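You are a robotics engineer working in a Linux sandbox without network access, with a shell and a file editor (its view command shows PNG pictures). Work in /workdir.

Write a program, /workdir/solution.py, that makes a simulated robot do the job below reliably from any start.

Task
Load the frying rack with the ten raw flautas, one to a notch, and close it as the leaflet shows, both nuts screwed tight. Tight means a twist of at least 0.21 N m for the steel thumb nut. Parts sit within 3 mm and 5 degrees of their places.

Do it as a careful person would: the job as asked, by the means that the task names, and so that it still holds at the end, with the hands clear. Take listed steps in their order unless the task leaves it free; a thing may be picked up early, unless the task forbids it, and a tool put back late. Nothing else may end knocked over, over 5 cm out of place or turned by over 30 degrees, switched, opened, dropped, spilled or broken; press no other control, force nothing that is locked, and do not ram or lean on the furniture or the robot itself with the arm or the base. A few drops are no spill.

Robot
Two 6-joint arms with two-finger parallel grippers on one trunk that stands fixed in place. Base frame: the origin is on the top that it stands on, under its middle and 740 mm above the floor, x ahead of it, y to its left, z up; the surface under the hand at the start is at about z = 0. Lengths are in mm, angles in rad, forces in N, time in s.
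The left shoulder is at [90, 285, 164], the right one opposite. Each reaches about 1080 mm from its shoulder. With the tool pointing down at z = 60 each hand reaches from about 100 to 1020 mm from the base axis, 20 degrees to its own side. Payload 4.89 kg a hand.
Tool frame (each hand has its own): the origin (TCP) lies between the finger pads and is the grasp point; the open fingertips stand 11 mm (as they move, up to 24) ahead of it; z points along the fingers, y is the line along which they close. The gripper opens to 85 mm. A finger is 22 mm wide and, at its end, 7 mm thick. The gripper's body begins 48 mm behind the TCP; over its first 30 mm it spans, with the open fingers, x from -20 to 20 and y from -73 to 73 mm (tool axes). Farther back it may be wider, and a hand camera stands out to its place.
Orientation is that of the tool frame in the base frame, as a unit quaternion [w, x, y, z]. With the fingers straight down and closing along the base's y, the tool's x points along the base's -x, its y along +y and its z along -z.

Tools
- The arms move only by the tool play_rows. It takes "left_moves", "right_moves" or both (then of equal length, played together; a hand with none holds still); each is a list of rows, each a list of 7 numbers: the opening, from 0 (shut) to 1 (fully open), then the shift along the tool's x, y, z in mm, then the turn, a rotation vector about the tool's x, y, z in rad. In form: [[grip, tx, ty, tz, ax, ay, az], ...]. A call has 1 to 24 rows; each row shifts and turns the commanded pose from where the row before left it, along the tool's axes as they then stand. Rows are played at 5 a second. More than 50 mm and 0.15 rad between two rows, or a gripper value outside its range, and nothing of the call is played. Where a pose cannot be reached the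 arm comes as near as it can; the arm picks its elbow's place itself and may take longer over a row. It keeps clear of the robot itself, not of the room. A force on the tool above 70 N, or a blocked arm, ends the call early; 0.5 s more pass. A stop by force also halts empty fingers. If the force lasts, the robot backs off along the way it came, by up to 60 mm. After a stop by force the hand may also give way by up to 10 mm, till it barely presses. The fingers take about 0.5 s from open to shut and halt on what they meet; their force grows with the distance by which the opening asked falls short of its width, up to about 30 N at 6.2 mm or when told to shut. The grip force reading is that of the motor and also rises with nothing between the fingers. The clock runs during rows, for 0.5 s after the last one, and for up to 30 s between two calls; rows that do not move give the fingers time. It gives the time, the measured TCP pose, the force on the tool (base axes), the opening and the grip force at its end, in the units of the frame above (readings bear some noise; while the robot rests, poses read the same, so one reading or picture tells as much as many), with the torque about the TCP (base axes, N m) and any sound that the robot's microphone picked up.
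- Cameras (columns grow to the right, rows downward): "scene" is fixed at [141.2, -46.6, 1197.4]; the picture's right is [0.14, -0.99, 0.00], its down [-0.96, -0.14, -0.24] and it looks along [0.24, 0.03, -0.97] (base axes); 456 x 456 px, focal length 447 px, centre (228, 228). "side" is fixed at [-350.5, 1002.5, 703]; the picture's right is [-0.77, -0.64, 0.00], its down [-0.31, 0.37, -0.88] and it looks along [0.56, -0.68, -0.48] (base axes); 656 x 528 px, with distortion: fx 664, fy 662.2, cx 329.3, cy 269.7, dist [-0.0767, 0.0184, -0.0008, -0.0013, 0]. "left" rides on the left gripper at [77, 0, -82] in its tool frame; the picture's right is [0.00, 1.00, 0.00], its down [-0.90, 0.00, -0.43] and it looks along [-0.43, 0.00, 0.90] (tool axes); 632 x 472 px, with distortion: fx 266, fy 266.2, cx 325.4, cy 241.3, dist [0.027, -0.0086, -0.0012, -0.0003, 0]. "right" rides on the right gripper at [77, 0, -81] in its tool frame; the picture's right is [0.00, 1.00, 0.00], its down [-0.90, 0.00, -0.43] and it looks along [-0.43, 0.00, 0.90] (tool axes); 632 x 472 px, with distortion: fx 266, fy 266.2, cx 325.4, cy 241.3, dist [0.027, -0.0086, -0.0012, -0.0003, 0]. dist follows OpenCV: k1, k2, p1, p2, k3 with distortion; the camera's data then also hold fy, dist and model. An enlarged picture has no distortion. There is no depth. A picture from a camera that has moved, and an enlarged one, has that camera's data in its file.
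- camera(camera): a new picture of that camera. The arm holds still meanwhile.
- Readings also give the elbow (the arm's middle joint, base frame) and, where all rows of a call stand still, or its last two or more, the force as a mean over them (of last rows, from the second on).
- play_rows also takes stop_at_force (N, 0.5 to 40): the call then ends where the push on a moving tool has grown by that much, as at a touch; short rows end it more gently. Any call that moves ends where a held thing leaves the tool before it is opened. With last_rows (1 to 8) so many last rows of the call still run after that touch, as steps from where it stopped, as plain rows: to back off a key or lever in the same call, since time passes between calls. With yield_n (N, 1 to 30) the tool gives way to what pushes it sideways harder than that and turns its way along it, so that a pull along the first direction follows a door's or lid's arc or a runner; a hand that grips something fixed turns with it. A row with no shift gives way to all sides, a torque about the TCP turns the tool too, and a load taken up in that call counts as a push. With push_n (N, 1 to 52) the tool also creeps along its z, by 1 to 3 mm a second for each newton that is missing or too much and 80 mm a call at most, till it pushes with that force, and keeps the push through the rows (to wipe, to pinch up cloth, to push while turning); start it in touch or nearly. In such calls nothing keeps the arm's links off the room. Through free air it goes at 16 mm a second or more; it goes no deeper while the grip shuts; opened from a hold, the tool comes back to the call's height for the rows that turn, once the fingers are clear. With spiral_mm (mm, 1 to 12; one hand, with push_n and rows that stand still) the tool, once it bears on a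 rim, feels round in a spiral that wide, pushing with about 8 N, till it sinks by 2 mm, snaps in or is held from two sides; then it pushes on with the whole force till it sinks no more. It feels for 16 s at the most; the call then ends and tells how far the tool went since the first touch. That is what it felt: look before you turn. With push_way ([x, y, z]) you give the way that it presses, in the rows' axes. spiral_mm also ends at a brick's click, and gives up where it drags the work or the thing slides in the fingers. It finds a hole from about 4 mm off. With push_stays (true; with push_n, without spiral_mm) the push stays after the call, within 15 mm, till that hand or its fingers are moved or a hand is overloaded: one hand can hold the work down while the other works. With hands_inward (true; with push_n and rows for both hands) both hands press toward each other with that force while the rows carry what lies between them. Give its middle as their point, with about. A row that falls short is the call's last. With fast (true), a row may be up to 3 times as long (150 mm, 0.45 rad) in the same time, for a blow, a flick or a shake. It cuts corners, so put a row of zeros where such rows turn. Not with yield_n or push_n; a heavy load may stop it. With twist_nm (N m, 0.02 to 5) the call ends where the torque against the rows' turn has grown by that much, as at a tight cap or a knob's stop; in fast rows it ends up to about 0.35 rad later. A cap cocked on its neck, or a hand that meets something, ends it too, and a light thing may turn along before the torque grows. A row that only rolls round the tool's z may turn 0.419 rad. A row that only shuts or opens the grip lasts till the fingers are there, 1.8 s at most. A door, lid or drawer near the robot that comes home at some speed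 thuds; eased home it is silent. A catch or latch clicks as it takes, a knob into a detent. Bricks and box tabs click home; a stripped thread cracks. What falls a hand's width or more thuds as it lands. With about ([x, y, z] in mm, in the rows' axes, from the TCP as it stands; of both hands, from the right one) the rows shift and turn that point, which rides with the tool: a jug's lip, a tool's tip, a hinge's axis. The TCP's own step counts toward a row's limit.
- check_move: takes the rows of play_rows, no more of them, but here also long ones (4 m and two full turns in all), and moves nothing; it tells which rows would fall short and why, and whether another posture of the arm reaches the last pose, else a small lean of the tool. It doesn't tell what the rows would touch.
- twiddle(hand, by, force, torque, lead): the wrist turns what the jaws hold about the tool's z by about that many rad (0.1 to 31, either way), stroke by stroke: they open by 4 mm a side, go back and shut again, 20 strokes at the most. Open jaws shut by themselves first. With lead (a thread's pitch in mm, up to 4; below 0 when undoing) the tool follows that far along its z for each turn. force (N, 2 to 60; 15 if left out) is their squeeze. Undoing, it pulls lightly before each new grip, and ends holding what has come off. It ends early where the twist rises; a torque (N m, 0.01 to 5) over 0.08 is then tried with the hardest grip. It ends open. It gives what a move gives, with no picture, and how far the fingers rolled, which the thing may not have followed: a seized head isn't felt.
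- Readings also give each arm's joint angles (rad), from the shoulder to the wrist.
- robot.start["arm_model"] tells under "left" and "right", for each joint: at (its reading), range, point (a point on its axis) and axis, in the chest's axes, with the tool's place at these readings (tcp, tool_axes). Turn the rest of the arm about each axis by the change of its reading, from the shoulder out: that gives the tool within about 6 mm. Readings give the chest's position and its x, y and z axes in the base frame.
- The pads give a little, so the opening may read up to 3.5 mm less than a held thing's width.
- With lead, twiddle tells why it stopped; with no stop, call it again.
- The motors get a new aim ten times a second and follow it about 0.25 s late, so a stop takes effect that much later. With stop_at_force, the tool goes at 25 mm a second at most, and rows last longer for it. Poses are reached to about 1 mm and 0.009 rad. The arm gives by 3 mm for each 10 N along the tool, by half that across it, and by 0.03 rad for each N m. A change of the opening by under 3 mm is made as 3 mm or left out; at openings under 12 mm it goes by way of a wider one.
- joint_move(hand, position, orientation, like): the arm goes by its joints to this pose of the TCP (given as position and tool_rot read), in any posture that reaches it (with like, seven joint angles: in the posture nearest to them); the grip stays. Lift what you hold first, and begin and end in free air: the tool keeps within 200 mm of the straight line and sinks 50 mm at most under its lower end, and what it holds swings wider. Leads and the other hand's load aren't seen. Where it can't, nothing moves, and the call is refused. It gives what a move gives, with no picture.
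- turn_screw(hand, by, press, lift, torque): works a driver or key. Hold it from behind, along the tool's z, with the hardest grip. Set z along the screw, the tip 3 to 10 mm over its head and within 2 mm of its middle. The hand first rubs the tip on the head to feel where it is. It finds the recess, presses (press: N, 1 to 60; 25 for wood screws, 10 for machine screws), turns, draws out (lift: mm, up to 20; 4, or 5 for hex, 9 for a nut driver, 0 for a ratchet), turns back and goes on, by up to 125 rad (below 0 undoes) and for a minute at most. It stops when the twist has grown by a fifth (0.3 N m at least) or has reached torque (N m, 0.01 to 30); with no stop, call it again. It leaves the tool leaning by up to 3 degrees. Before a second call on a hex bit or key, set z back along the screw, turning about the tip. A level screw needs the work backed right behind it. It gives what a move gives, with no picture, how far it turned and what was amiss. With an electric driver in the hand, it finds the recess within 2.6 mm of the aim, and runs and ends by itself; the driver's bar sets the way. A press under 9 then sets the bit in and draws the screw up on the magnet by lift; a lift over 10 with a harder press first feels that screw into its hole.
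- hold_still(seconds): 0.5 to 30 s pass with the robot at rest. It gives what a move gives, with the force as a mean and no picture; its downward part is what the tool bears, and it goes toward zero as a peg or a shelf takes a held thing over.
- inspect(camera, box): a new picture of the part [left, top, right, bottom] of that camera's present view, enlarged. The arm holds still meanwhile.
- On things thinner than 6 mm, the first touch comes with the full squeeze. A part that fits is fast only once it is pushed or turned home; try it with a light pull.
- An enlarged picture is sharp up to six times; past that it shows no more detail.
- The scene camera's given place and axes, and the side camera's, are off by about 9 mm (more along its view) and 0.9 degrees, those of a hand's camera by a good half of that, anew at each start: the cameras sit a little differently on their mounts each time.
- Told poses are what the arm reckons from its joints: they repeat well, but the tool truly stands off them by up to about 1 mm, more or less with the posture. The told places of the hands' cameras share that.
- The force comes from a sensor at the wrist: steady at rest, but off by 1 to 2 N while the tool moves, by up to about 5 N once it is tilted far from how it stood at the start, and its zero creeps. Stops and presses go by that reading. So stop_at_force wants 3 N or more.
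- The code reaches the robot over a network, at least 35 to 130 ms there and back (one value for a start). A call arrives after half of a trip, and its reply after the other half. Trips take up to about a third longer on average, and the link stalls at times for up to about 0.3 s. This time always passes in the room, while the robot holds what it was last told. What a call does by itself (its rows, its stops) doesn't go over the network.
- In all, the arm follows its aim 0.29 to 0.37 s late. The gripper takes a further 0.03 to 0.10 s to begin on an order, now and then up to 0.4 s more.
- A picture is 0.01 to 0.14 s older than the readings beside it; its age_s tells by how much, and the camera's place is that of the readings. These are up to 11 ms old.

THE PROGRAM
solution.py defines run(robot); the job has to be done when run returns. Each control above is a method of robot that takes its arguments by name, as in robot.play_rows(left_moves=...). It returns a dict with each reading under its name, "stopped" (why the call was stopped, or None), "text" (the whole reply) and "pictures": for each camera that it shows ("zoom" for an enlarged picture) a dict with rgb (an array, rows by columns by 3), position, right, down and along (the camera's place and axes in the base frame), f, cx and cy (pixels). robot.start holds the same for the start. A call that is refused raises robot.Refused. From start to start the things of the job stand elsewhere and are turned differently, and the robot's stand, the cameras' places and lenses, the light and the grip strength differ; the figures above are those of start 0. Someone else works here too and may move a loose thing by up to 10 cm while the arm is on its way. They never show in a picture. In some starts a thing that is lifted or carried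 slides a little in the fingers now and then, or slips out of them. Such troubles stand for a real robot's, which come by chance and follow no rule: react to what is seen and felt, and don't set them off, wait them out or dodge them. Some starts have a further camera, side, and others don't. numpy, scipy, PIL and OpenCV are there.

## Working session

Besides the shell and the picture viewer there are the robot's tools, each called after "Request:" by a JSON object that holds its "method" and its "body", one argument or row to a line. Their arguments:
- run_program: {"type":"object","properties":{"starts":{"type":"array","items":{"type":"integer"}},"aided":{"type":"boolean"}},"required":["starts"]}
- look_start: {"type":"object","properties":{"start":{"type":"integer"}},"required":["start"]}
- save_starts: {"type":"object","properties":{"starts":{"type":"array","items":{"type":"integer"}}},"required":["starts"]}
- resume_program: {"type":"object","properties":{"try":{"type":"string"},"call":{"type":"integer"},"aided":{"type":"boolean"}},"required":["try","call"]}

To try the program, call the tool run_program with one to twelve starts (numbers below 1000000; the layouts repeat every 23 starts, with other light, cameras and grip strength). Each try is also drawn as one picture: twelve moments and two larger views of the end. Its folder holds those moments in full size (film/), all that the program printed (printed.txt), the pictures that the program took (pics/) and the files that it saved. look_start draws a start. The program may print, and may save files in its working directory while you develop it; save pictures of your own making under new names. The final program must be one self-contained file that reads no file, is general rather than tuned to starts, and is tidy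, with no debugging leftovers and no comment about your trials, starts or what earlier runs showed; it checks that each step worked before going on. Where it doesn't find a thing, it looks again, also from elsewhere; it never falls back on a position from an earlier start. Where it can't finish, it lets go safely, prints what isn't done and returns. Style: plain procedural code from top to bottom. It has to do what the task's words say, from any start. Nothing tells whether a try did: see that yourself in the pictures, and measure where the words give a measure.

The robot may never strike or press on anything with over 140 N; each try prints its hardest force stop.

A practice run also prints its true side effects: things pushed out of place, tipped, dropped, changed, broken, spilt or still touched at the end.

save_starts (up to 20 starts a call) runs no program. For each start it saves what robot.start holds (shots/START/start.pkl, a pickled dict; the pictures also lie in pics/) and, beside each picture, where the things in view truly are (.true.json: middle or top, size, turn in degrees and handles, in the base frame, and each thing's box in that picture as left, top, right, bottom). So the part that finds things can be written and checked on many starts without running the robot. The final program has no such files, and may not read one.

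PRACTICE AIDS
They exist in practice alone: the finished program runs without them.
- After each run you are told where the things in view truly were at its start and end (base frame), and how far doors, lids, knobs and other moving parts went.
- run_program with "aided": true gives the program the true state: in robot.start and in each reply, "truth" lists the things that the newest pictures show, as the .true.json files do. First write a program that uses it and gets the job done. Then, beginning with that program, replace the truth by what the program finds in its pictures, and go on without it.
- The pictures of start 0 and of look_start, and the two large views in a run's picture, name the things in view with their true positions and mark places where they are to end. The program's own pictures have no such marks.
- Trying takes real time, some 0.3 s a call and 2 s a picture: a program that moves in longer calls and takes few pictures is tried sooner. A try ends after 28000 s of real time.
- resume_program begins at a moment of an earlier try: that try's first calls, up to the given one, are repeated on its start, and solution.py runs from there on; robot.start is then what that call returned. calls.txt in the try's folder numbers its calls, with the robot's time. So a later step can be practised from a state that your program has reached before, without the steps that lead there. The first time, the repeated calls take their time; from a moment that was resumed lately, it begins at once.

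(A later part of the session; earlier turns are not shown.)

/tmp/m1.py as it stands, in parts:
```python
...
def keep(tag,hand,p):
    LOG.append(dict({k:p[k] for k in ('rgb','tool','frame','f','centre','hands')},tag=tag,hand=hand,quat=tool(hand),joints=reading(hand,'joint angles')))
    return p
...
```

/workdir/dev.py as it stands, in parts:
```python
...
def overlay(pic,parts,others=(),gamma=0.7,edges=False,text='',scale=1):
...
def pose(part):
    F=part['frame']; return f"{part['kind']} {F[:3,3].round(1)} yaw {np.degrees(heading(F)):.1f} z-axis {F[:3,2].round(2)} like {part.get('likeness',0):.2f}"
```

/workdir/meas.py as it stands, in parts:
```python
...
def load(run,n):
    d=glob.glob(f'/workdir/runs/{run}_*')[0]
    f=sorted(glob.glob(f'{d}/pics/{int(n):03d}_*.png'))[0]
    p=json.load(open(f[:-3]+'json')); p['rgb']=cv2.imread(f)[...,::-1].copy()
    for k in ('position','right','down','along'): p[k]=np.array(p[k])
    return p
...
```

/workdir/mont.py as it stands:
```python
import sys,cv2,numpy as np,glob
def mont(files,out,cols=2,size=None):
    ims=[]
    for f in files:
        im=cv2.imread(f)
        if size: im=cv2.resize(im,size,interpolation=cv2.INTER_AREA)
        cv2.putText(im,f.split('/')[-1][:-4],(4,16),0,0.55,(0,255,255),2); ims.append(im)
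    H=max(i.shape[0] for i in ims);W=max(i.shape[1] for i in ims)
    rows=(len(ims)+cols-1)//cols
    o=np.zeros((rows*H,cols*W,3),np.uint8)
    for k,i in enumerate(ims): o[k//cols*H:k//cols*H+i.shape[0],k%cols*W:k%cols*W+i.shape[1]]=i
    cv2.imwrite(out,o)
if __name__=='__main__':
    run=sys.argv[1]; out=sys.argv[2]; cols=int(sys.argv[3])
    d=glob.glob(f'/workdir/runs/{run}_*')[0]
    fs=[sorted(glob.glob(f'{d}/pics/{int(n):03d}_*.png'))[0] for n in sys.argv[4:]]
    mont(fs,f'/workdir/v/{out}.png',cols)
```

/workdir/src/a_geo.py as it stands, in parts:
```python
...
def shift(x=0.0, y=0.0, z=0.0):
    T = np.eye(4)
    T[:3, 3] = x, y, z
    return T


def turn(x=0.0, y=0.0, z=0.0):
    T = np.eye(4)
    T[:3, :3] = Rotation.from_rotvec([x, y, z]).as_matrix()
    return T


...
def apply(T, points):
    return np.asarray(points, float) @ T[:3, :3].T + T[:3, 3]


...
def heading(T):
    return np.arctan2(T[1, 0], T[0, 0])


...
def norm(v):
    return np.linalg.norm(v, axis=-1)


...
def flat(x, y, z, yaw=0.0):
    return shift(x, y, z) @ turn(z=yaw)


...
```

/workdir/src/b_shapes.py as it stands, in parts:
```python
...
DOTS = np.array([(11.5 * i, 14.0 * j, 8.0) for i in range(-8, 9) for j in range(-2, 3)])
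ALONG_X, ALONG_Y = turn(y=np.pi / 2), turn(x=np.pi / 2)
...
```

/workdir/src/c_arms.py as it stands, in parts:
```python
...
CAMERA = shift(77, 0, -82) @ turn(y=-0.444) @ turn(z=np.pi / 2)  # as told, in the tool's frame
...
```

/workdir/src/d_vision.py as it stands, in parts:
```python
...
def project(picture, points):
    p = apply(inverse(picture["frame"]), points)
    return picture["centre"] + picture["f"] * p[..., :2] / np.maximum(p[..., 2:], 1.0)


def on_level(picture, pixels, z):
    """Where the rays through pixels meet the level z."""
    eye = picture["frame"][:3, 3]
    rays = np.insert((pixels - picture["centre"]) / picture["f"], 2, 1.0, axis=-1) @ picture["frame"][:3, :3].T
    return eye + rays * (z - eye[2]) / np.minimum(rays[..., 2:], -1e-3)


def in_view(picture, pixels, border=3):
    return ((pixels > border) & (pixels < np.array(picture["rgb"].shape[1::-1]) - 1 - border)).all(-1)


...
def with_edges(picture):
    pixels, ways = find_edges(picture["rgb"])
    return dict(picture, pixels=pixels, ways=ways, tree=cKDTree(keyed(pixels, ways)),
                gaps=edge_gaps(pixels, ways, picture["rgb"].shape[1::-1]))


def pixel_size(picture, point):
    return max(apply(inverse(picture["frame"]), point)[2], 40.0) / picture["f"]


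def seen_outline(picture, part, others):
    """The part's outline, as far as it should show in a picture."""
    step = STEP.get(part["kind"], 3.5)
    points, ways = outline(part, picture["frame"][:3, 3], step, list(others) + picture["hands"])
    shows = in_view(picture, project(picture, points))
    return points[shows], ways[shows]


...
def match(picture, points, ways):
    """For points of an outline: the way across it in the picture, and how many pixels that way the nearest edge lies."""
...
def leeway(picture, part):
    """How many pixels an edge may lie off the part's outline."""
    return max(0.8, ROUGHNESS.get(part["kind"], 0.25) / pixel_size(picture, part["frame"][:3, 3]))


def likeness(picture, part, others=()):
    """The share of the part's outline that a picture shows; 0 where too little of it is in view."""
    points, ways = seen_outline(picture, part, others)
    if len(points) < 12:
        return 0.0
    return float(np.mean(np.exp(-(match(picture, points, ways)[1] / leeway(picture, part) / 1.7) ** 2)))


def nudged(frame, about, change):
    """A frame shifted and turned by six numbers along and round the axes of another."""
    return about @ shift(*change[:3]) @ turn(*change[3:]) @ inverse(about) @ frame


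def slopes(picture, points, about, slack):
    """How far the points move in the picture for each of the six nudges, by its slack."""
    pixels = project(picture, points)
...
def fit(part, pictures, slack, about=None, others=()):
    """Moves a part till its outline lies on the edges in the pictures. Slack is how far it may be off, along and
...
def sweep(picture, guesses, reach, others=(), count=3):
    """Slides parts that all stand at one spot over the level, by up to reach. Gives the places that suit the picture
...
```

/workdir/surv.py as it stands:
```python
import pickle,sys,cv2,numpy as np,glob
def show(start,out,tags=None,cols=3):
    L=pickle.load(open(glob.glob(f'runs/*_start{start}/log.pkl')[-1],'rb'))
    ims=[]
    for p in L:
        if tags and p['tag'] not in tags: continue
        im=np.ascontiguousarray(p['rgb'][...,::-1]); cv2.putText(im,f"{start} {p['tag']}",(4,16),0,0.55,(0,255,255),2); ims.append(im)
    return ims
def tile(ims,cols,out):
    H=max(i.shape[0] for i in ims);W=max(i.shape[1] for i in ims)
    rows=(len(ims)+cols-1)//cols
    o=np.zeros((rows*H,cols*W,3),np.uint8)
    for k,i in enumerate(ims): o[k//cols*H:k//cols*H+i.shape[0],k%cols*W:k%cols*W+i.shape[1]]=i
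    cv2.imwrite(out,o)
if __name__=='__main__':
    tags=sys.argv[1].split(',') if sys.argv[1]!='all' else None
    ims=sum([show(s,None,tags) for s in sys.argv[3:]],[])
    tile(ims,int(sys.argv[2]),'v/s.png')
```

Request:
{"method": "run_program", "body": {
  "starts": [108,104,106,109]
}}

```text
start 108: the program ran to its end; ended at 67 s after 45 calls; force stops 0; side effects: none; picture: runs/010_start108/film.png
truly, at the start (base frame, mm): rack base middle [383.0, -25.0, 59.0], turned -95.0 degrees; raw flauta middle [284.0, 373.0, 20.0], turned -88.0 degrees; raw flauta middle [285.0, 326.0, 20.0], turned -88.0 degrees; raw flauta middle [286.0, 279.0, 20.0], turned -88.0 degrees; raw flauta middle [287.0, 232.0, 20.0], turned -88.0 degrees; raw flauta middle [289.0, 185.0, 20.0], turned -88.0 degrees; dark spacer middle [252.0, -82.0, 15.0], turned -58.0 degrees; dark spacer middle [216.0, -154.0, 15.0], turned -50.0 degrees; raw flauta middle [434.0, 377.0, 20.0], turned -88.0 degrees; raw flauta middle [435.0, 330.0, 20.0], turned -88.0 degrees; raw flauta middle [436.0, 283.0, 20.0], turned -88.0 degrees; raw flauta middle [437.0, 236.0, 20.0], turned -88.0 degrees; raw flauta middle [439.0, 189.0, 20.0], turned -88.0 degrees; dark spacer middle [148.0, -375.0, 15.0], turned -13.0 degrees; dark spacer middle [220.0, -359.0, 23.0], turned -150.0 degrees; notched tier middle [315.0, -345.0, 31.0], turned -90.0 degrees
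truly, at the end (base frame, mm): rack base middle [383.0, -25.0, 59.0], turned -95.0 degrees; raw flauta middle [284.0, 373.0, 20.0], turned -88.0 degrees; raw flauta middle [285.0, 326.0, 20.0], turned -88.0 degrees; raw flauta middle [286.0, 279.0, 20.0], turned -88.0 degrees; raw flauta middle [287.0, 232.0, 20.0], turned -88.0 degrees; raw flauta middle [289.0, 185.0, 20.0], turned -88.0 degrees; dark spacer middle [252.0, -82.0, 15.0], turned -58.0 degrees; dark spacer middle [216.0, -154.0, 15.0], turned -50.0 degrees; raw flauta middle [434.0, 377.0, 20.0], turned -88.0 degrees; raw flauta middle [435.0, 330.0, 20.0], turned -88.0 degrees; raw flauta middle [436.0, 283.0, 20.0], turned -88.0 degrees; raw flauta middle [437.0, 236.0, 20.0], turned -88.0 degrees; raw flauta middle [439.0, 189.0, 20.0], turned -88.0 degrees; dark spacer middle [148.0, -375.0, 15.0], turned -13.0 degrees; dark spacer middle [220.0, -359.0, 23.0], turned -150.0 degrees; notched tier middle [315.0, -345.0, 31.0], turned -90.0 degrees
right [434.   1. 239.] 60
right [375.  14. 168.] 60
right [190. -17. 164.] -59
right [334. -30. 157.] 60
right [ 234. -137.  164.] 60
right [418. -86. 168.] 51
right [466.  11. 131.] 39
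left [434. -31. 239.] 60
left [375. -44. 168.] 60
left [554. -98. 164.] -29
left [334.  -0. 157.] 60
left [567. -63. 164.] -44
left [418.  56. 168.] 52
left [466. -41. 131.] 39

start 104: the program ran to its end; ended at 63 s after 45 calls; force stops 0; side effects: none; picture: runs/010_start104/film.png
truly, at the start (base frame, mm): rack base middle [331.0, 131.0, 59.0], turned 161.0 degrees; raw flauta middle [291.0, 476.0, 20.0], turned -90.0 degrees; raw flauta middle [291.0, 429.0, 20.0], turned -90.0 degrees; raw flauta middle [292.0, 382.0, 20.0], turned -90.0 degrees; raw flauta middle [292.0, 335.0, 20.0], turned -90.0 degrees; raw flauta middle [292.0, 288.0, 20.0], turned -90.0 degrees; dark spacer middle [232.0, -45.0, 15.0], turned -121.0 degrees; dark spacer middle [319.0, -67.0, 15.0], turned 13.0 degrees; raw flauta middle [441.0, 477.0, 20.0], turned -90.0 degrees; raw flauta middle [441.0, 430.0, 20.0], turned -90.0 degrees; raw flauta middle [442.0, 383.0, 20.0], turned -90.0 degrees; raw flauta middle [442.0, 336.0, 20.0], turned -90.0 degrees; raw flauta middle [442.0, 289.0, 20.0], turned -90.0 degrees; dark spacer middle [165.0, -338.0, 15.0], turned -156.0 degrees; dark spacer middle [209.0, -235.0, 23.0], turned -43.0 degrees; notched tier middle [306.0, -255.0, 31.0], turned -89.0 degrees
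truly, at the end (base frame, mm): rack base middle [331.0, 131.0, 59.0], turned 161.0 degrees; raw flauta middle [291.0, 476.0, 20.0], turned -90.0 degrees; raw flauta middle [291.0, 429.0, 20.0], turned -90.0 degrees; raw flauta middle [292.0, 382.0, 20.0], turned -90.0 degrees; raw flauta middle [292.0, 335.0, 20.0], turned -90.0 degrees; raw flauta middle [292.0, 288.0, 20.0], turned -90.0 degrees; dark spacer middle [232.0, -45.0, 15.0], turned -121.0 degrees; dark spacer middle [319.0, -67.0, 15.0], turned 13.0 degrees; raw flauta middle [441.0, 477.0, 20.0], turned -90.0 degrees; raw flauta middle [441.0, 430.0, 20.0], turned -90.0 degrees; raw flauta middle [442.0, 383.0, 20.0], turned -90.0 degrees; raw flauta middle [442.0, 336.0, 20.0], turned -90.0 degrees; raw flauta middle [442.0, 289.0, 20.0], turned -90.0 degrees; dark spacer middle [209.0, -235.0, 23.0], turned -43.0 degrees; notched tier middle [306.0, -255.0, 31.0], turned -89.0 degrees; cover grid middle [411.0, -252.0, 24.0], turned -89.0 degrees
right [383. 148. 239.] 60
right [323. 161. 168.] 60
right [138. 130. 164.] -93
MISS right [138. 130. 164.] [  3.4 -46.1  15.7] None
right [282. 117. 157.] 51
right [182.   9. 164.] -11
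right [366.  61. 168.] 50
right [414. 158. 131.] 14
left [383. 115. 239.] 60
left [323. 103. 168.] 60
left [503.  48. 164.] 16
left [282. 146. 157.] 60
left [516.  84. 164.] 2
left [366. 203. 168.] 60
left [414. 106. 131.] 29

start 106: the program ran to its end; ended at 67 s after 45 calls; force stops 0; side effects: none; picture: runs/010_start106/film.png
truly, at the start (base frame, mm): rack base middle [372.0, 153.0, 59.0], turned 4.0 degrees; raw flauta middle [272.0, 468.0, 20.0], turned -88.0 degrees; raw flauta middle [273.0, 421.0, 20.0], turned -88.0 degrees; raw flauta middle [275.0, 374.0, 20.0], turned -88.0 degrees; raw flauta middle [277.0, 327.0, 20.0], turned -88.0 degrees; raw flauta middle [278.0, 280.0, 20.0], turned -88.0 degrees; dark spacer middle [225.0, -62.0, 10.0], turned 5.0 degrees; dark spacer middle [280.0, 20.0, 15.0], turned 106.0 degrees; raw flauta middle [422.0, 473.0, 20.0], turned -88.0 degrees; raw flauta middle [423.0, 426.0, 20.0], turned -88.0 degrees; raw flauta middle [425.0, 379.0, 20.0], turned -88.0 degrees; raw flauta middle [427.0, 332.0, 20.0], turned -88.0 degrees; raw flauta middle [428.0, 285.0, 20.0], turned -88.0 degrees; dark spacer middle [143.0, -231.0, 15.0], turned -164.0 degrees; dark spacer middle [167.0, -310.0, 15.0], turned 39.0 degrees; notched tier middle [315.0, -245.0, 31.0], turned -90.0 degrees
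truly, at the end (base frame, mm): rack base middle [372.0, 153.0, 59.0], turned 4.0 degrees; raw flauta middle [272.0, 468.0, 20.0], turned -88.0 degrees; raw flauta middle [273.0, 421.0, 20.0], turned -88.0 degrees; raw flauta middle [275.0, 374.0, 20.0], turned -88.0 degrees; raw flauta middle [277.0, 327.0, 20.0], turned -88.0 degrees; raw flauta middle [278.0, 280.0, 20.0], turned -88.0 degrees; dark spacer middle [225.0, -62.0, 10.0], turned 5.0 degrees; dark spacer middle [280.0, 20.0, 15.0], turned 106.0 degrees; raw flauta middle [422.0, 473.0, 20.0], turned -88.0 degrees; raw flauta middle [423.0, 426.0, 20.0], turned -88.0 degrees; raw flauta middle [425.0, 379.0, 20.0], turned -88.0 degrees; raw flauta middle [427.0, 332.0, 20.0], turned -88.0 degrees; raw flauta middle [428.0, 285.0, 20.0], turned -88.0 degrees; dark spacer middle [143.0, -231.0, 15.0], turned -164.0 degrees; dark spacer middle [167.0, -310.0, 15.0], turned 39.0 degrees; notched tier middle [315.0, -245.0, 31.0], turned -90.0 degrees
right [419. 164. 239.] 60
right [359. 177. 168.] 60
right [174. 146. 164.] -62
MISS right [174. 146. 164.] [  2.9 -32.4  10.7] None
right [318. 133. 157.] 60
right [218.  26. 164.] 1
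right [402.  77. 168.] 60
right [450. 174. 131.] 23
left [419. 132. 239.] 60
left [359. 119. 168.] 60
left [539.  65. 164.] -15
left [318. 163. 157.] 54
left [552. 100. 164.] -30
left [402. 219. 168.] 60
left [450. 122. 131.] 12

start 109: the program ran to its end; ended at 67 s after 45 calls; force stops 0; side effects: none; picture: runs/010_start109/film.png
truly, at the start (base frame, mm): rack base middle [314.0, 28.0, 59.0], turned 165.0 degrees; raw flauta middle [291.0, 477.0, 20.0], turned -92.0 degrees; raw flauta middle [289.0, 430.0, 20.0], turned -92.0 degrees; raw flauta middle [288.0, 383.0, 20.0], turned -92.0 degrees; raw flauta middle [286.0, 336.0, 20.0], turned -92.0 degrees; raw flauta middle [284.0, 289.0, 20.0], turned -92.0 degrees; dark spacer middle [238.0, -113.0, 23.0], turned -90.0 degrees; dark spacer middle [173.0, -148.0, 15.0], turned 9.0 degrees; raw flauta middle [441.0, 472.0, 20.0], turned -92.0 degrees; raw flauta middle [439.0, 425.0, 20.0], turned -92.0 degrees; raw flauta middle [438.0, 378.0, 20.0], turned -92.0 degrees; raw flauta middle [436.0, 331.0, 20.0], turned -92.0 degrees; raw flauta middle [434.0, 284.0, 20.0], turned -92.0 degrees; dark spacer middle [178.0, -294.0, 15.0], turned -110.0 degrees; dark spacer middle [194.0, -210.0, 15.0], turned -32.0 degrees; notched tier middle [315.0, -245.0, 31.0], turned -90.0 degrees
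truly, at the end (base frame, mm): rack base middle [314.0, 28.0, 59.0], turned 165.0 degrees; raw flauta middle [291.0, 477.0, 20.0], turned -92.0 degrees; raw flauta middle [289.0, 430.0, 20.0], turned -92.0 degrees; raw flauta middle [288.0, 383.0, 20.0], turned -92.0 degrees; raw flauta middle [286.0, 336.0, 20.0], turned -92.0 degrees; raw flauta middle [284.0, 289.0, 20.0], turned -92.0 degrees; dark spacer middle [238.0, -113.0, 23.0], turned -90.0 degrees; dark spacer middle [173.0, -148.0, 15.0], turned 9.0 degrees; raw flauta middle [441.0, 472.0, 20.0], turned -92.0 degrees; raw flauta middle [439.0, 425.0, 20.0], turned -92.0 degrees; raw flauta middle [438.0, 378.0, 20.0], turned -92.0 degrees; raw flauta middle [436.0, 331.0, 20.0], turned -92.0 degrees; raw flauta middle [434.0, 284.0, 20.0], turned -92.0 degrees; dark spacer middle [178.0, -294.0, 15.0], turned -110.0 degrees; dark spacer middle [194.0, -210.0, 15.0], turned -32.0 degrees; notched tier middle [315.0, -245.0, 31.0], turned -90.0 degrees
right [374.  54. 239.] 60
right [314.  66. 168.] 60
right [129.  35. 164.] -104
right [273.  23. 157.] 53
right [173. -85. 164.] 31
right [357. -34. 168.] 50
right [405.  63. 131.] 6
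left [374.  21. 239.] 60
left [314.   8. 168.] 60
left [494. -46. 164.] 25
left [273.  52. 157.] 60
left [507. -10. 164.] 10
left [357. 108. 168.] 60
left [405.  11. 131.] 24
```

```bash
cd /workdir; cat > /tmp/t4.py <<'E'
exec(open('/workdir/dev.py').read())
A=DOTS[[0,4,40,44,80,84]]
for s in (108,104,106,109):
    r,LOG=pickle.load(open(f'runs/010_start{s}/log.pkl','rb'))
    out={}
    for hand in ('right','left'):
        obs=[]
        for p in LOG:
            if p['hand']!=hand or p['tag'] not in ('cal','find'): continue
            p=with_edges(p)
            c=sweep(p,[dict(r,frame=r['frame']@turn(z=a)) for a in (-0.02,0,0.02)],30,count=6)
            k=max((fit(k,[p],[3,3,5,.015,.015,.02]) for k in c),key=lambda k:k['likeness'])
            k=fit(k,[p],[3,3,5,.015,.015,.02])
            obs.append((p,project(p,apply(k['frame'],A)),k['likeness']))
        print(s,hand,np.round([o[2] for o in obs],2))
        for src,tilt in (('tool',0),('tool',1),('quat',1)):
            def res(x):
                M=shift(*x[:3])@turn(*x[3:6]); P=apply(flat(*x[6:10])@turn(x[10],x[11]),A)
                return np.concatenate([((project(dict(p,frame=p[src]@CAMERA@M),P)-uv)*pixel_size(p,P[0])).ravel() for p,uv,_ in obs]+[x[10:]*(1 if tilt else 1e4)])
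            so=least_squares(res,[0]*6+[*r['frame'][:3,3],heading(r['frame']),0,0],x_scale=[1,1,1,.003,.003,.003,1,1,1,.003,.003,.003])
            x=so.x; print('   ',src,tilt,x[:3],(x[3:6]*1000).round(1),x[6:9],np.degrees(x[9]).round(2),(x[10:]*1000).round(1),'rms',so.fun.std().round(3))
            if src=='tool' and not tilt: out[hand]=x
    pickle.dump(out,open(f'v/cal{s}.pkl','wb'))
E
python /tmp/t4.py
```

```text
108 right [0.85 0.9  0.92 0.79 0.87 0.81 0.91 0.87]
    tool 0 [ -6.5    2.51 -10.35] [-0.8 -5.  -3.3] [382.31 -24.26   0.01] 85.18 [0. 0.] rms 0.154
    tool 1 [ -6.48   2.51 -10.28] [-0.7 -5.1 -3.4] [382.29 -24.24  -0.03] 85.18 [2.6 1.2] rms 0.15
    quat 1 [ -6.42   2.3  -10.38] [-2.  -5.8 -1.2] [382.44 -24.26   0.09] 85.1 [1.9 0.3] rms 0.152
108 left [0.92 0.95 0.86 0.87 0.81 0.94 0.92]
    tool 0 [ 6.11 -0.58 -0.55] [ 1.6 -3.7  3.9] [382.84 -24.68   0.33] 85.07 [ 0. -0.] rms 0.105
    tool 1 [ 6.1  -0.53 -0.53] [ 1.7 -3.6  3.9] [382.83 -24.68   0.33] 85.07 [ 1.5 -0.5] rms 0.104
    quat 1 [ 6.32 -0.54 -0.97] [ 0.7 -4.4  4.5] [383.04 -24.83   0.81] 85.05 [0.4 0. ] rms 0.207
104 right [0.9  0.91 0.92 0.88 0.92 0.81 0.92 0.89]
    tool 0 [ 0.87  1.71 -3.74] [-0.6 -3.4  3.5] [331.48 131.73   0.48] 160.57 [-0. -0.] rms 0.149
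    tool 1 [ 0.86  1.74 -3.66] [-0.4 -3.4  3.7] [331.5  131.73   0.44] 160.58 [-1.9 -1.4] rms 0.145
    quat 1 [ 1.24  1.59 -3.37] [-1.2 -4.2  2.4] [331.46 131.59   0.16] 160.53 [-0.5 -2.1] rms 0.186
104 left [0.89 0.89 0.78 0.93 0.79 0.88 0.89]
    tool 0 [-2.04  1.64  3.12] [  2.6 -11.5  -1.4] [331.49 131.09   0.48] 160.74 [-0.  0.] rms 0.164
    tool 1 [-2.03  1.39  3.12] [  1.7 -11.6  -1.5] [331.48 131.09   0.47] 160.75 [-0.1  2.6] rms 0.154
    quat 1 [-2.48  1.3   3.23] [ 0.6 -9.7 -4.3] [331.35 130.85   0.28] 160.83 [-0.7  2.2] rms 0.18
106 right [0.88 0.91 0.91 0.88 0.91 0.84 0.92 0.91]
    tool 0 [-1.17  1.3   7.4 ] [-6.9 12.2  3.5] [371.68 152.66  -0.04] 4.44 [-0.  0.] rms 0.136
    tool 1 [-1.17  1.3   7.41] [-6.9 12.2  3.4] [371.68 152.64  -0.05] 4.44 [-2.4  0.1] rms 0.135
    quat 1 [-1.14  1.44  7.25] [-7.6 11.8  4.8] [371.82 152.74   0.27] 4.35 [-1.2 -0. ] rms 0.174
106 left [0.9  0.9  0.82 0.91 0.87 0.9  0.91]
    tool 0 [ 5.67 -6.76 -3.41] [ 4.4 -2.5 -2.9] [372.31 153.09   0.34] 4.61 [-0. -0.] rms 0.16
    tool 1 [ 5.67 -6.81 -3.4 ] [ 4.3 -2.5 -2.9] [372.31 153.08   0.33] 4.61 [-2.1 -0.5] rms 0.158
    quat 1 [ 5.32 -6.68 -3.29] [ 3.9 -1.3 -2.1] [372.39 153.27   0.33] 4.56 [-0.2 -1.1] rms 0.171
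109 right [0.87 0.9  0.91 0.9  0.88 0.89 0.92 0.85]
    tool 0 [-9.08 -0.8  -0.49] [10.6 -1.7  7.4] [315.07  28.47   0.76] 164.91 [-0.  0.] rms 0.191
    tool 1 [-9.09 -0.8  -0.56] [10.6 -1.7  7.4] [315.07  28.49   0.8 ] 164.91 [-1.8  0.9] rms 0.189
    quat 1 [-8.85 -0.89 -0.7 ] [ 9.3 -2.6  7.4] [315.09  28.71   0.96] 164.87 [-3.3  0.7] rms 0.163
109 left [0.92 0.92 0.83 0.86 0.85 0.92 0.94]
    tool 0 [ 8.3   2.85 30.62] [39.7 -9.   9.4] [311.59  29.39 -14.63] 164.89 [0. 0.] rms 1.824
    tool 1 [ 8.3   2.46 30.66] [38.3 -8.9  9.3] [311.57  29.38 -14.68] 164.9 [2.2 4.1] rms 1.822
    quat 1 [ 8.52  2.29 31.08] [ 37.2 -10.3  12.1] [311.49  29.71 -15.25] 164.75 [2.3 3.4] rms 1.762
```

```bash
cd /workdir; cat >> dev.py <<'E'
def calibrated(s,run='010'):
    r,LOG=pickle.load(open(f'/workdir/runs/{run}_start{s}/log.pkl','rb')); cal=pickle.load(open(f'/workdir/v/cal{s}.pkl','rb'))
    out=[]
    for p in LOG:
        x=cal[p['hand']]; out.append(dict(p,frame=p['tool']@CAMERA@shift(*x[:3])@turn(*x[3:6])))
    return dict(r,frame=flat(*cal['right'][6:10])),out
def centre_of(p,z=0): return on_level(p,np.array([315.5,235.5]),z)
E
cat > /tmp/t5.py <<'E'
exec(open('/workdir/dev.py').read())
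def rests(kind,x,y,z):
    lying=lambda h,n,span:[flat(x,y,z+h,a)@ALONG_X for a in np.arange(n)*span/n]
    F={'spacer':[[flat(x,y,z+15)],lying(10.5,15,np.pi)],'nut':[[flat(x,y,z+14)],lying(13.5,24,2*np.pi),[flat(x,y,z+6)@turn(x=np.pi)]]}[kind]
    return [[dict(kind=kind,frame=f) for f in fs] for fs in F]
ims=[]
for s in (104,106,109):
    r,L=calibrated(s)
    for p in [p for p in L if p['tag'] in('S1','S2')][1:4:2]:
        p=with_edges(p); c=centre_of(p); t0=time.time(); found=[]
        for dx in (-120,0,120):
            for dy in (-180,-60,60,180):
                if not in_view(p,project(p,c+[dx,dy,0]),-60): continue
                for kind in ('spacer','nut'):
                    for g in rests(kind,c[0]+dx,c[1]+dy,0): found+=sweep(p,g,62,count=2)
        t1=time.time()
        found=sorted(found,key=lambda k:-k['likeness'])[:40]
        fits=[]
        for k in found:
            up=abs(k['frame'][2,2])>0.9
            f=fit(k,[p],[1.5,1.5,1,0,0,0 if up else 0.1]); f['rough']=k['likeness']; fits.append(f)
        fits.sort(key=lambda k:-k['likeness']); keep=[]
        for f in fits:
            near=[k for k in keep if norm(k['frame'][:2,3]-f['frame'][:2,3])<20]
            if not near: keep.append(dict(f,alt=0))
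            else: near[0]['alt']=max(near[0]['alt'],f['likeness'] if (f['kind'],round(f['frame'][2,2]))!=(near[0]['kind'],round(near[0]['frame'][2,2])) else 0)
        print(s,round(t1-t0,1),round(time.time()-t1,1))
        for k in keep[:7]: print('   ',pose(k),round(k['rough'],2),round(k['alt'],2))
        ims.append(overlay(p,keep[:7],text=str(s)))
tile(ims,3,'v/s.png')
E
python /tmp/t5.py
```

```text
104 0.8 0.7
    spacer [233.  -44.5  14.9] yaw 0.0 z-axis [0. 0. 1.] like 0.98 0.86 0.5
    spacer [319.9 -66.1  14.9] yaw 0.0 z-axis [0. 0. 1.] like 0.94 0.86 0.5
    spacer [ 207.3 -236.5   15.7] yaw 0.0 z-axis [0. 0. 1.] like 0.92 0.84 0.43
    nut [  97.4 -254.6   14. ] yaw 0.0 z-axis [0. 0. 1.] like 0.88 0.77 0.55
    spacer [ 326.6 -159.3   10.5] yaw 1.0 z-axis [1.   0.02 0.  ] like 0.84 0.74 0
    spacer [ 282.7 -178.8   10.3] yaw 0.7 z-axis [1.   0.01 0.  ] like 0.69 0.74 0
    nut [ 318.3 -197.1   13.5] yaw -178.8 z-axis [-1.   -0.02  0.  ] like 0.63 0.73 0
104 0.8 0.7
    spacer [ 164.1 -336.7   14.6] yaw 0.0 z-axis [0. 0. 1.] like 0.96 0.94 0.6
    spacer [ 207.3 -236.7   15.5] yaw 0.0 z-axis [0. 0. 1.] like 0.91 0.75 0.41
    nut [  97.4 -254.7   13.8] yaw 0.0 z-axis [0. 0. 1.] like 0.87 0.88 0.56
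    spacer [219.1 -91.1  10.4] yaw 97.1 z-axis [-0.12  0.99  0.  ] like 0.73 0.51 0
    nut [ 183.2 -403.8   12.4] yaw 179.5 z-axis [-1.    0.01  0.  ] like 0.70 0.5 0
    spacer [ 282.9 -186.6   10.5] yaw 1.1 z-axis [1.   0.02 0.  ] like 0.68 0.69 0
    spacer [ 282.4 -160.3   10.5] yaw 1.2 z-axis [1.   0.02 0.  ] like 0.67 0.71 0.28
106 0.8 0.7
    spacer [280.1  19.7  15. ] yaw 0.0 z-axis [0. 0. 1.] like 0.98 0.75 0.43
    spacer [ 142.5 -231.    15. ] yaw 0.0 z-axis [0. 0. 1.] like 0.94 0.8 0.44
    nut [ 221.5 -267.5   14.3] yaw 0.0 z-axis [0. 0. 1.] like 0.82 0.83 0.47
    spacer [224.6 -62.2   9.9] yaw 94.8 z-axis [-0.08  1.    0.  ] like 0.82 0.8 0.38
    nut [ 314.1 -186.3   13.9] yaw -0.1 z-axis [ 1. -0.  0.] like 0.70 0.71 0
    spacer [346.6  71.5  10.5] yaw 2.6 z-axis [1.   0.04 0.  ] like 0.67 0.6 0.51
    spacer [ 323.3 -268.8   10.8] yaw -0.0 z-axis [ 1. -0.  0.] like 0.64 0.67 0
106 0.8 0.8
    spacer [ 142.2 -231.3   14.4] yaw 0.0 z-axis [0. 0. 1.] like 0.93 0.88 0.38
    spacer [ 166.4 -311.    14.7] yaw 0.0 z-axis [0. 0. 1.] like 0.91 0.86 0.54
    nut [ 221.4 -267.5   14.5] yaw 0.0 z-axis [0. 0. 1.] like 0.86 0.81 0.43
    spacer [ 283.9 -177.3   10.4] yaw -0.0 z-axis [ 1. -0.  0.] like 0.71 0.68 0
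    nut [ 186.4 -373.3   13.4] yaw -179.4 z-axis [-1.   -0.01  0.  ] like 0.70 0.72 0
    spacer [ 279.9 -125.7   10.3] yaw 89.7 z-axis [0.01 1.   0.  ] like 0.54 0.68 0.38
    nut [ 288.8 -274.7   13.3] yaw 0.3 z-axis [1. 0. 0.] like 0.54 0.67 0
109 0.8 0.7
    spacer [ 173.6 -147.5   14.9] yaw 0.0 z-axis [0. 0. 1.] like 0.95 0.82 0.4
    nut [ 117.3 -245.8   13.8] yaw 0.0 z-axis [0. 0. 1.] like 0.92 0.86 0.56
    spacer [ 194.4 -209.5   14.5] yaw 0.0 z-axis [0. 0. 1.] like 0.87 0.87 0.39
    spacer [ 237.8 -113.2   15.5] yaw 0.0 z-axis [0. 0. 1.] like 0.85 0.75 0.4
    spacer [ 324.1 -149.9   10.5] yaw -0.3 z-axis [ 1.   -0.01  0.  ] like 0.82 0.7 0
    nut [ 314.5 -190.9   13.1] yaw -179.8 z-axis [-1. -0.  0.] like 0.66 0.74 0
    nut [ 314.7 -213.2   13.3] yaw -179.1 z-axis [-1.   -0.01  0.  ] like 0.61 0.67 0
109 0.8 0.7
    spacer [ 173.5 -147.6   14.9] yaw 0.0 z-axis [0. 0. 1.] like 0.95 0.84 0.39
    nut [ 117.2 -246.    13.6] yaw 0.0 z-axis [0. 0. 1.] like 0.93 0.88 0.54
    spacer [ 237.6 -113.5   15.1] yaw 0.0 z-axis [0. 0. 1.] like 0.91 0.66 0
    spacer [ 194.3 -209.5   14.9] yaw 0.0 z-axis [0. 0. 1.] like 0.88 0.81 0.44
    nut [ 236.6 -377.    14.8] yaw 0.0 z-axis [0. 0. 1.] like 0.84 0.86 0.48
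    spacer [ 177.8 -293.8   14.5] yaw 0.0 z-axis [0. 0. 1.] like 0.71 0.54 0.57
    spacer [ 281.  -122.9   10.5] yaw 89.4 z-axis [0.01 1.   0.  ] like 0.68 0.65 0.4
```

View /workdir/v/s.png

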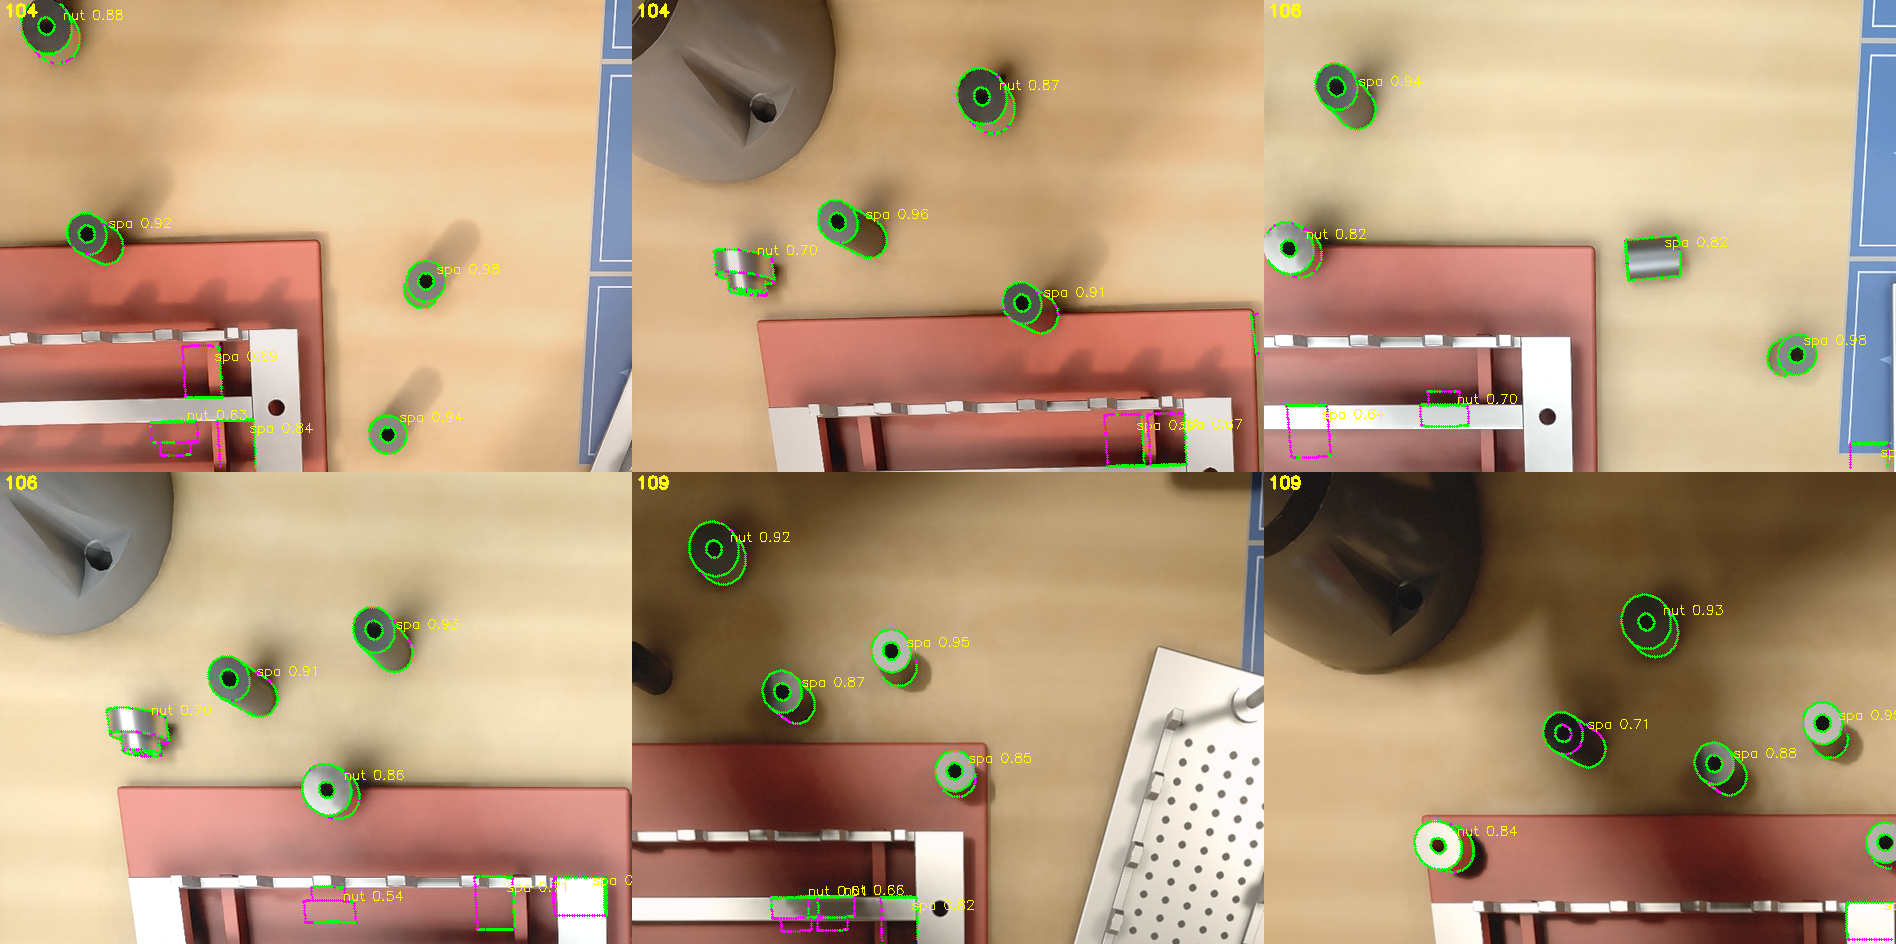

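```bash
cd /workdir; python - <<'E'
s=open('src/d_vision.py').read()
old=s[s.index('def likeness('):s.index('def nudged(')]
new='''def likeness(picture, part, others=()):
    """The share of the part's outline that a picture shows; edges of all directions have to show."""
    points, ways = seen_outline(picture, part, others)
    if len(points) < 12:
        return 0.0
    across, miss = match(picture, points, ways)
    shown = np.exp(-(miss / leeway(picture, part) / 1.7) ** 2)
    length = norm(project(picture, points + ways) - project(picture, points))
    angles = np.arange(8) * np.pi / 8
    weights = length * (np.stack([np.cos(angles), np.sin(angles)], 1) @ across.T) ** 6
    worst = min((weights @ shown + 0.5 * length.mean()) / (weights.sum(1) + length.mean()))
    return float(np.sqrt(worst * (length @ shown) / length.sum()))


'''
s=s.replace(old,new)
open('src/d_vision.py','w').write(s)
E
cat > /tmp/t6.py <<'E'
exec(open('/workdir/dev.py').read())
ims=[]
for s in (108,104,106,109):
    r,L=calibrated(s)
    for tag,test in (('T',lambda r,g,b:(r-g>2.2*(g-b))&(r>1.35*g)&(r>20)),('F',lambda r,g,b:(g>1.2*r)&(g>1.1*b)&(g>15))):
        if s==109 and tag=='F': continue
        p=with_edges([p for p in L if p['tag']==tag][0]); im=cv2.GaussianBlur(p['rgb'].astype(np.float32),(0,0),1)
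        m=cv2.morphologyEx(np.uint8(test(*im.transpose(2,0,1))),cv2.MORPH_OPEN,np.ones((5,5)))
        v,u=np.nonzero(m); P=on_level(p,np.stack([u,v],1),8)[:,:2]
        P=P[(P[:,0]<530)&(P[:,0]>180)]
        print(s,tag,np.round(np.hstack(cv2.minAreaRect(np.float32(P))),1))
        if tag=='T':
            out=[]
            for kind,z in (('grid',20),('handle',8)):
                c=sweep(p,[dict(kind=kind,frame=flat(400,-330,z,a)) for a in np.radians(np.arange(80,100,1.5))],170)
                k=fit(c[0],[p],[3,3,2,.01,.01,.02]); out.append(k); print('   ',pose(k))
            ims.append(overlay(p,out,text=str(s)))
        else: ims.append(overlay(p,[],edges=True))
tile(ims[:6],3,'v/s.png')
E
python /tmp/t6.py; python mont.py 004 m 3 28 29 30 31 32 33 36 37 38 39 40 45
```

```text
108 T [ 360.3 -344.3  298.2  289.8   89.9]
    grid [ 419.7 -344.8   19.3] yaw 89.8 z-axis [ 0.   -0.01  1.  ] like 0.84
    handle [ 492.7 -344.2    7. ] yaw 89.7 z-axis [-0.01  0.01  1.  ] like 0.70
108 F [360.6 281.1 287.1 247.6   1.6]
104 T [ 357.4 -253.7  282.8  298.6    1. ]
    grid [ 412.7 -252.1   19.2] yaw 91.1 z-axis [0.01 0.   1.  ] like 0.83
    handle [ 485.9 -250.9    6.5] yaw 91.2 z-axis [-0.01 -0.    1.  ] like 0.70
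104 F [366.5 382.8 287.  247.3   0.4]
106 T [ 367.1 -245.9  277.5  297.9    0.1]
    grid [ 420.5 -245.3   18.9] yaw 90.0 z-axis [ 0.01 -0.    1.  ] like 0.81
    handle [ 493.8 -245.6    6.2] yaw 90.1 z-axis [-0.02 -0.01  1.  ] like 0.69
106 F [350.  376.3 287.3 247.9   2.2]
109 T [ 362.6 -246.1  297.5  287.8   89.8]
    grid [ 421.3 -245.6   19.4] yaw 89.8 z-axis [-0.  0.  1.] like 0.74
    handle [ 494.1 -246.     7.9] yaw 89.7 z-axis [0.01 0.01 1.  ] like 0.65
```

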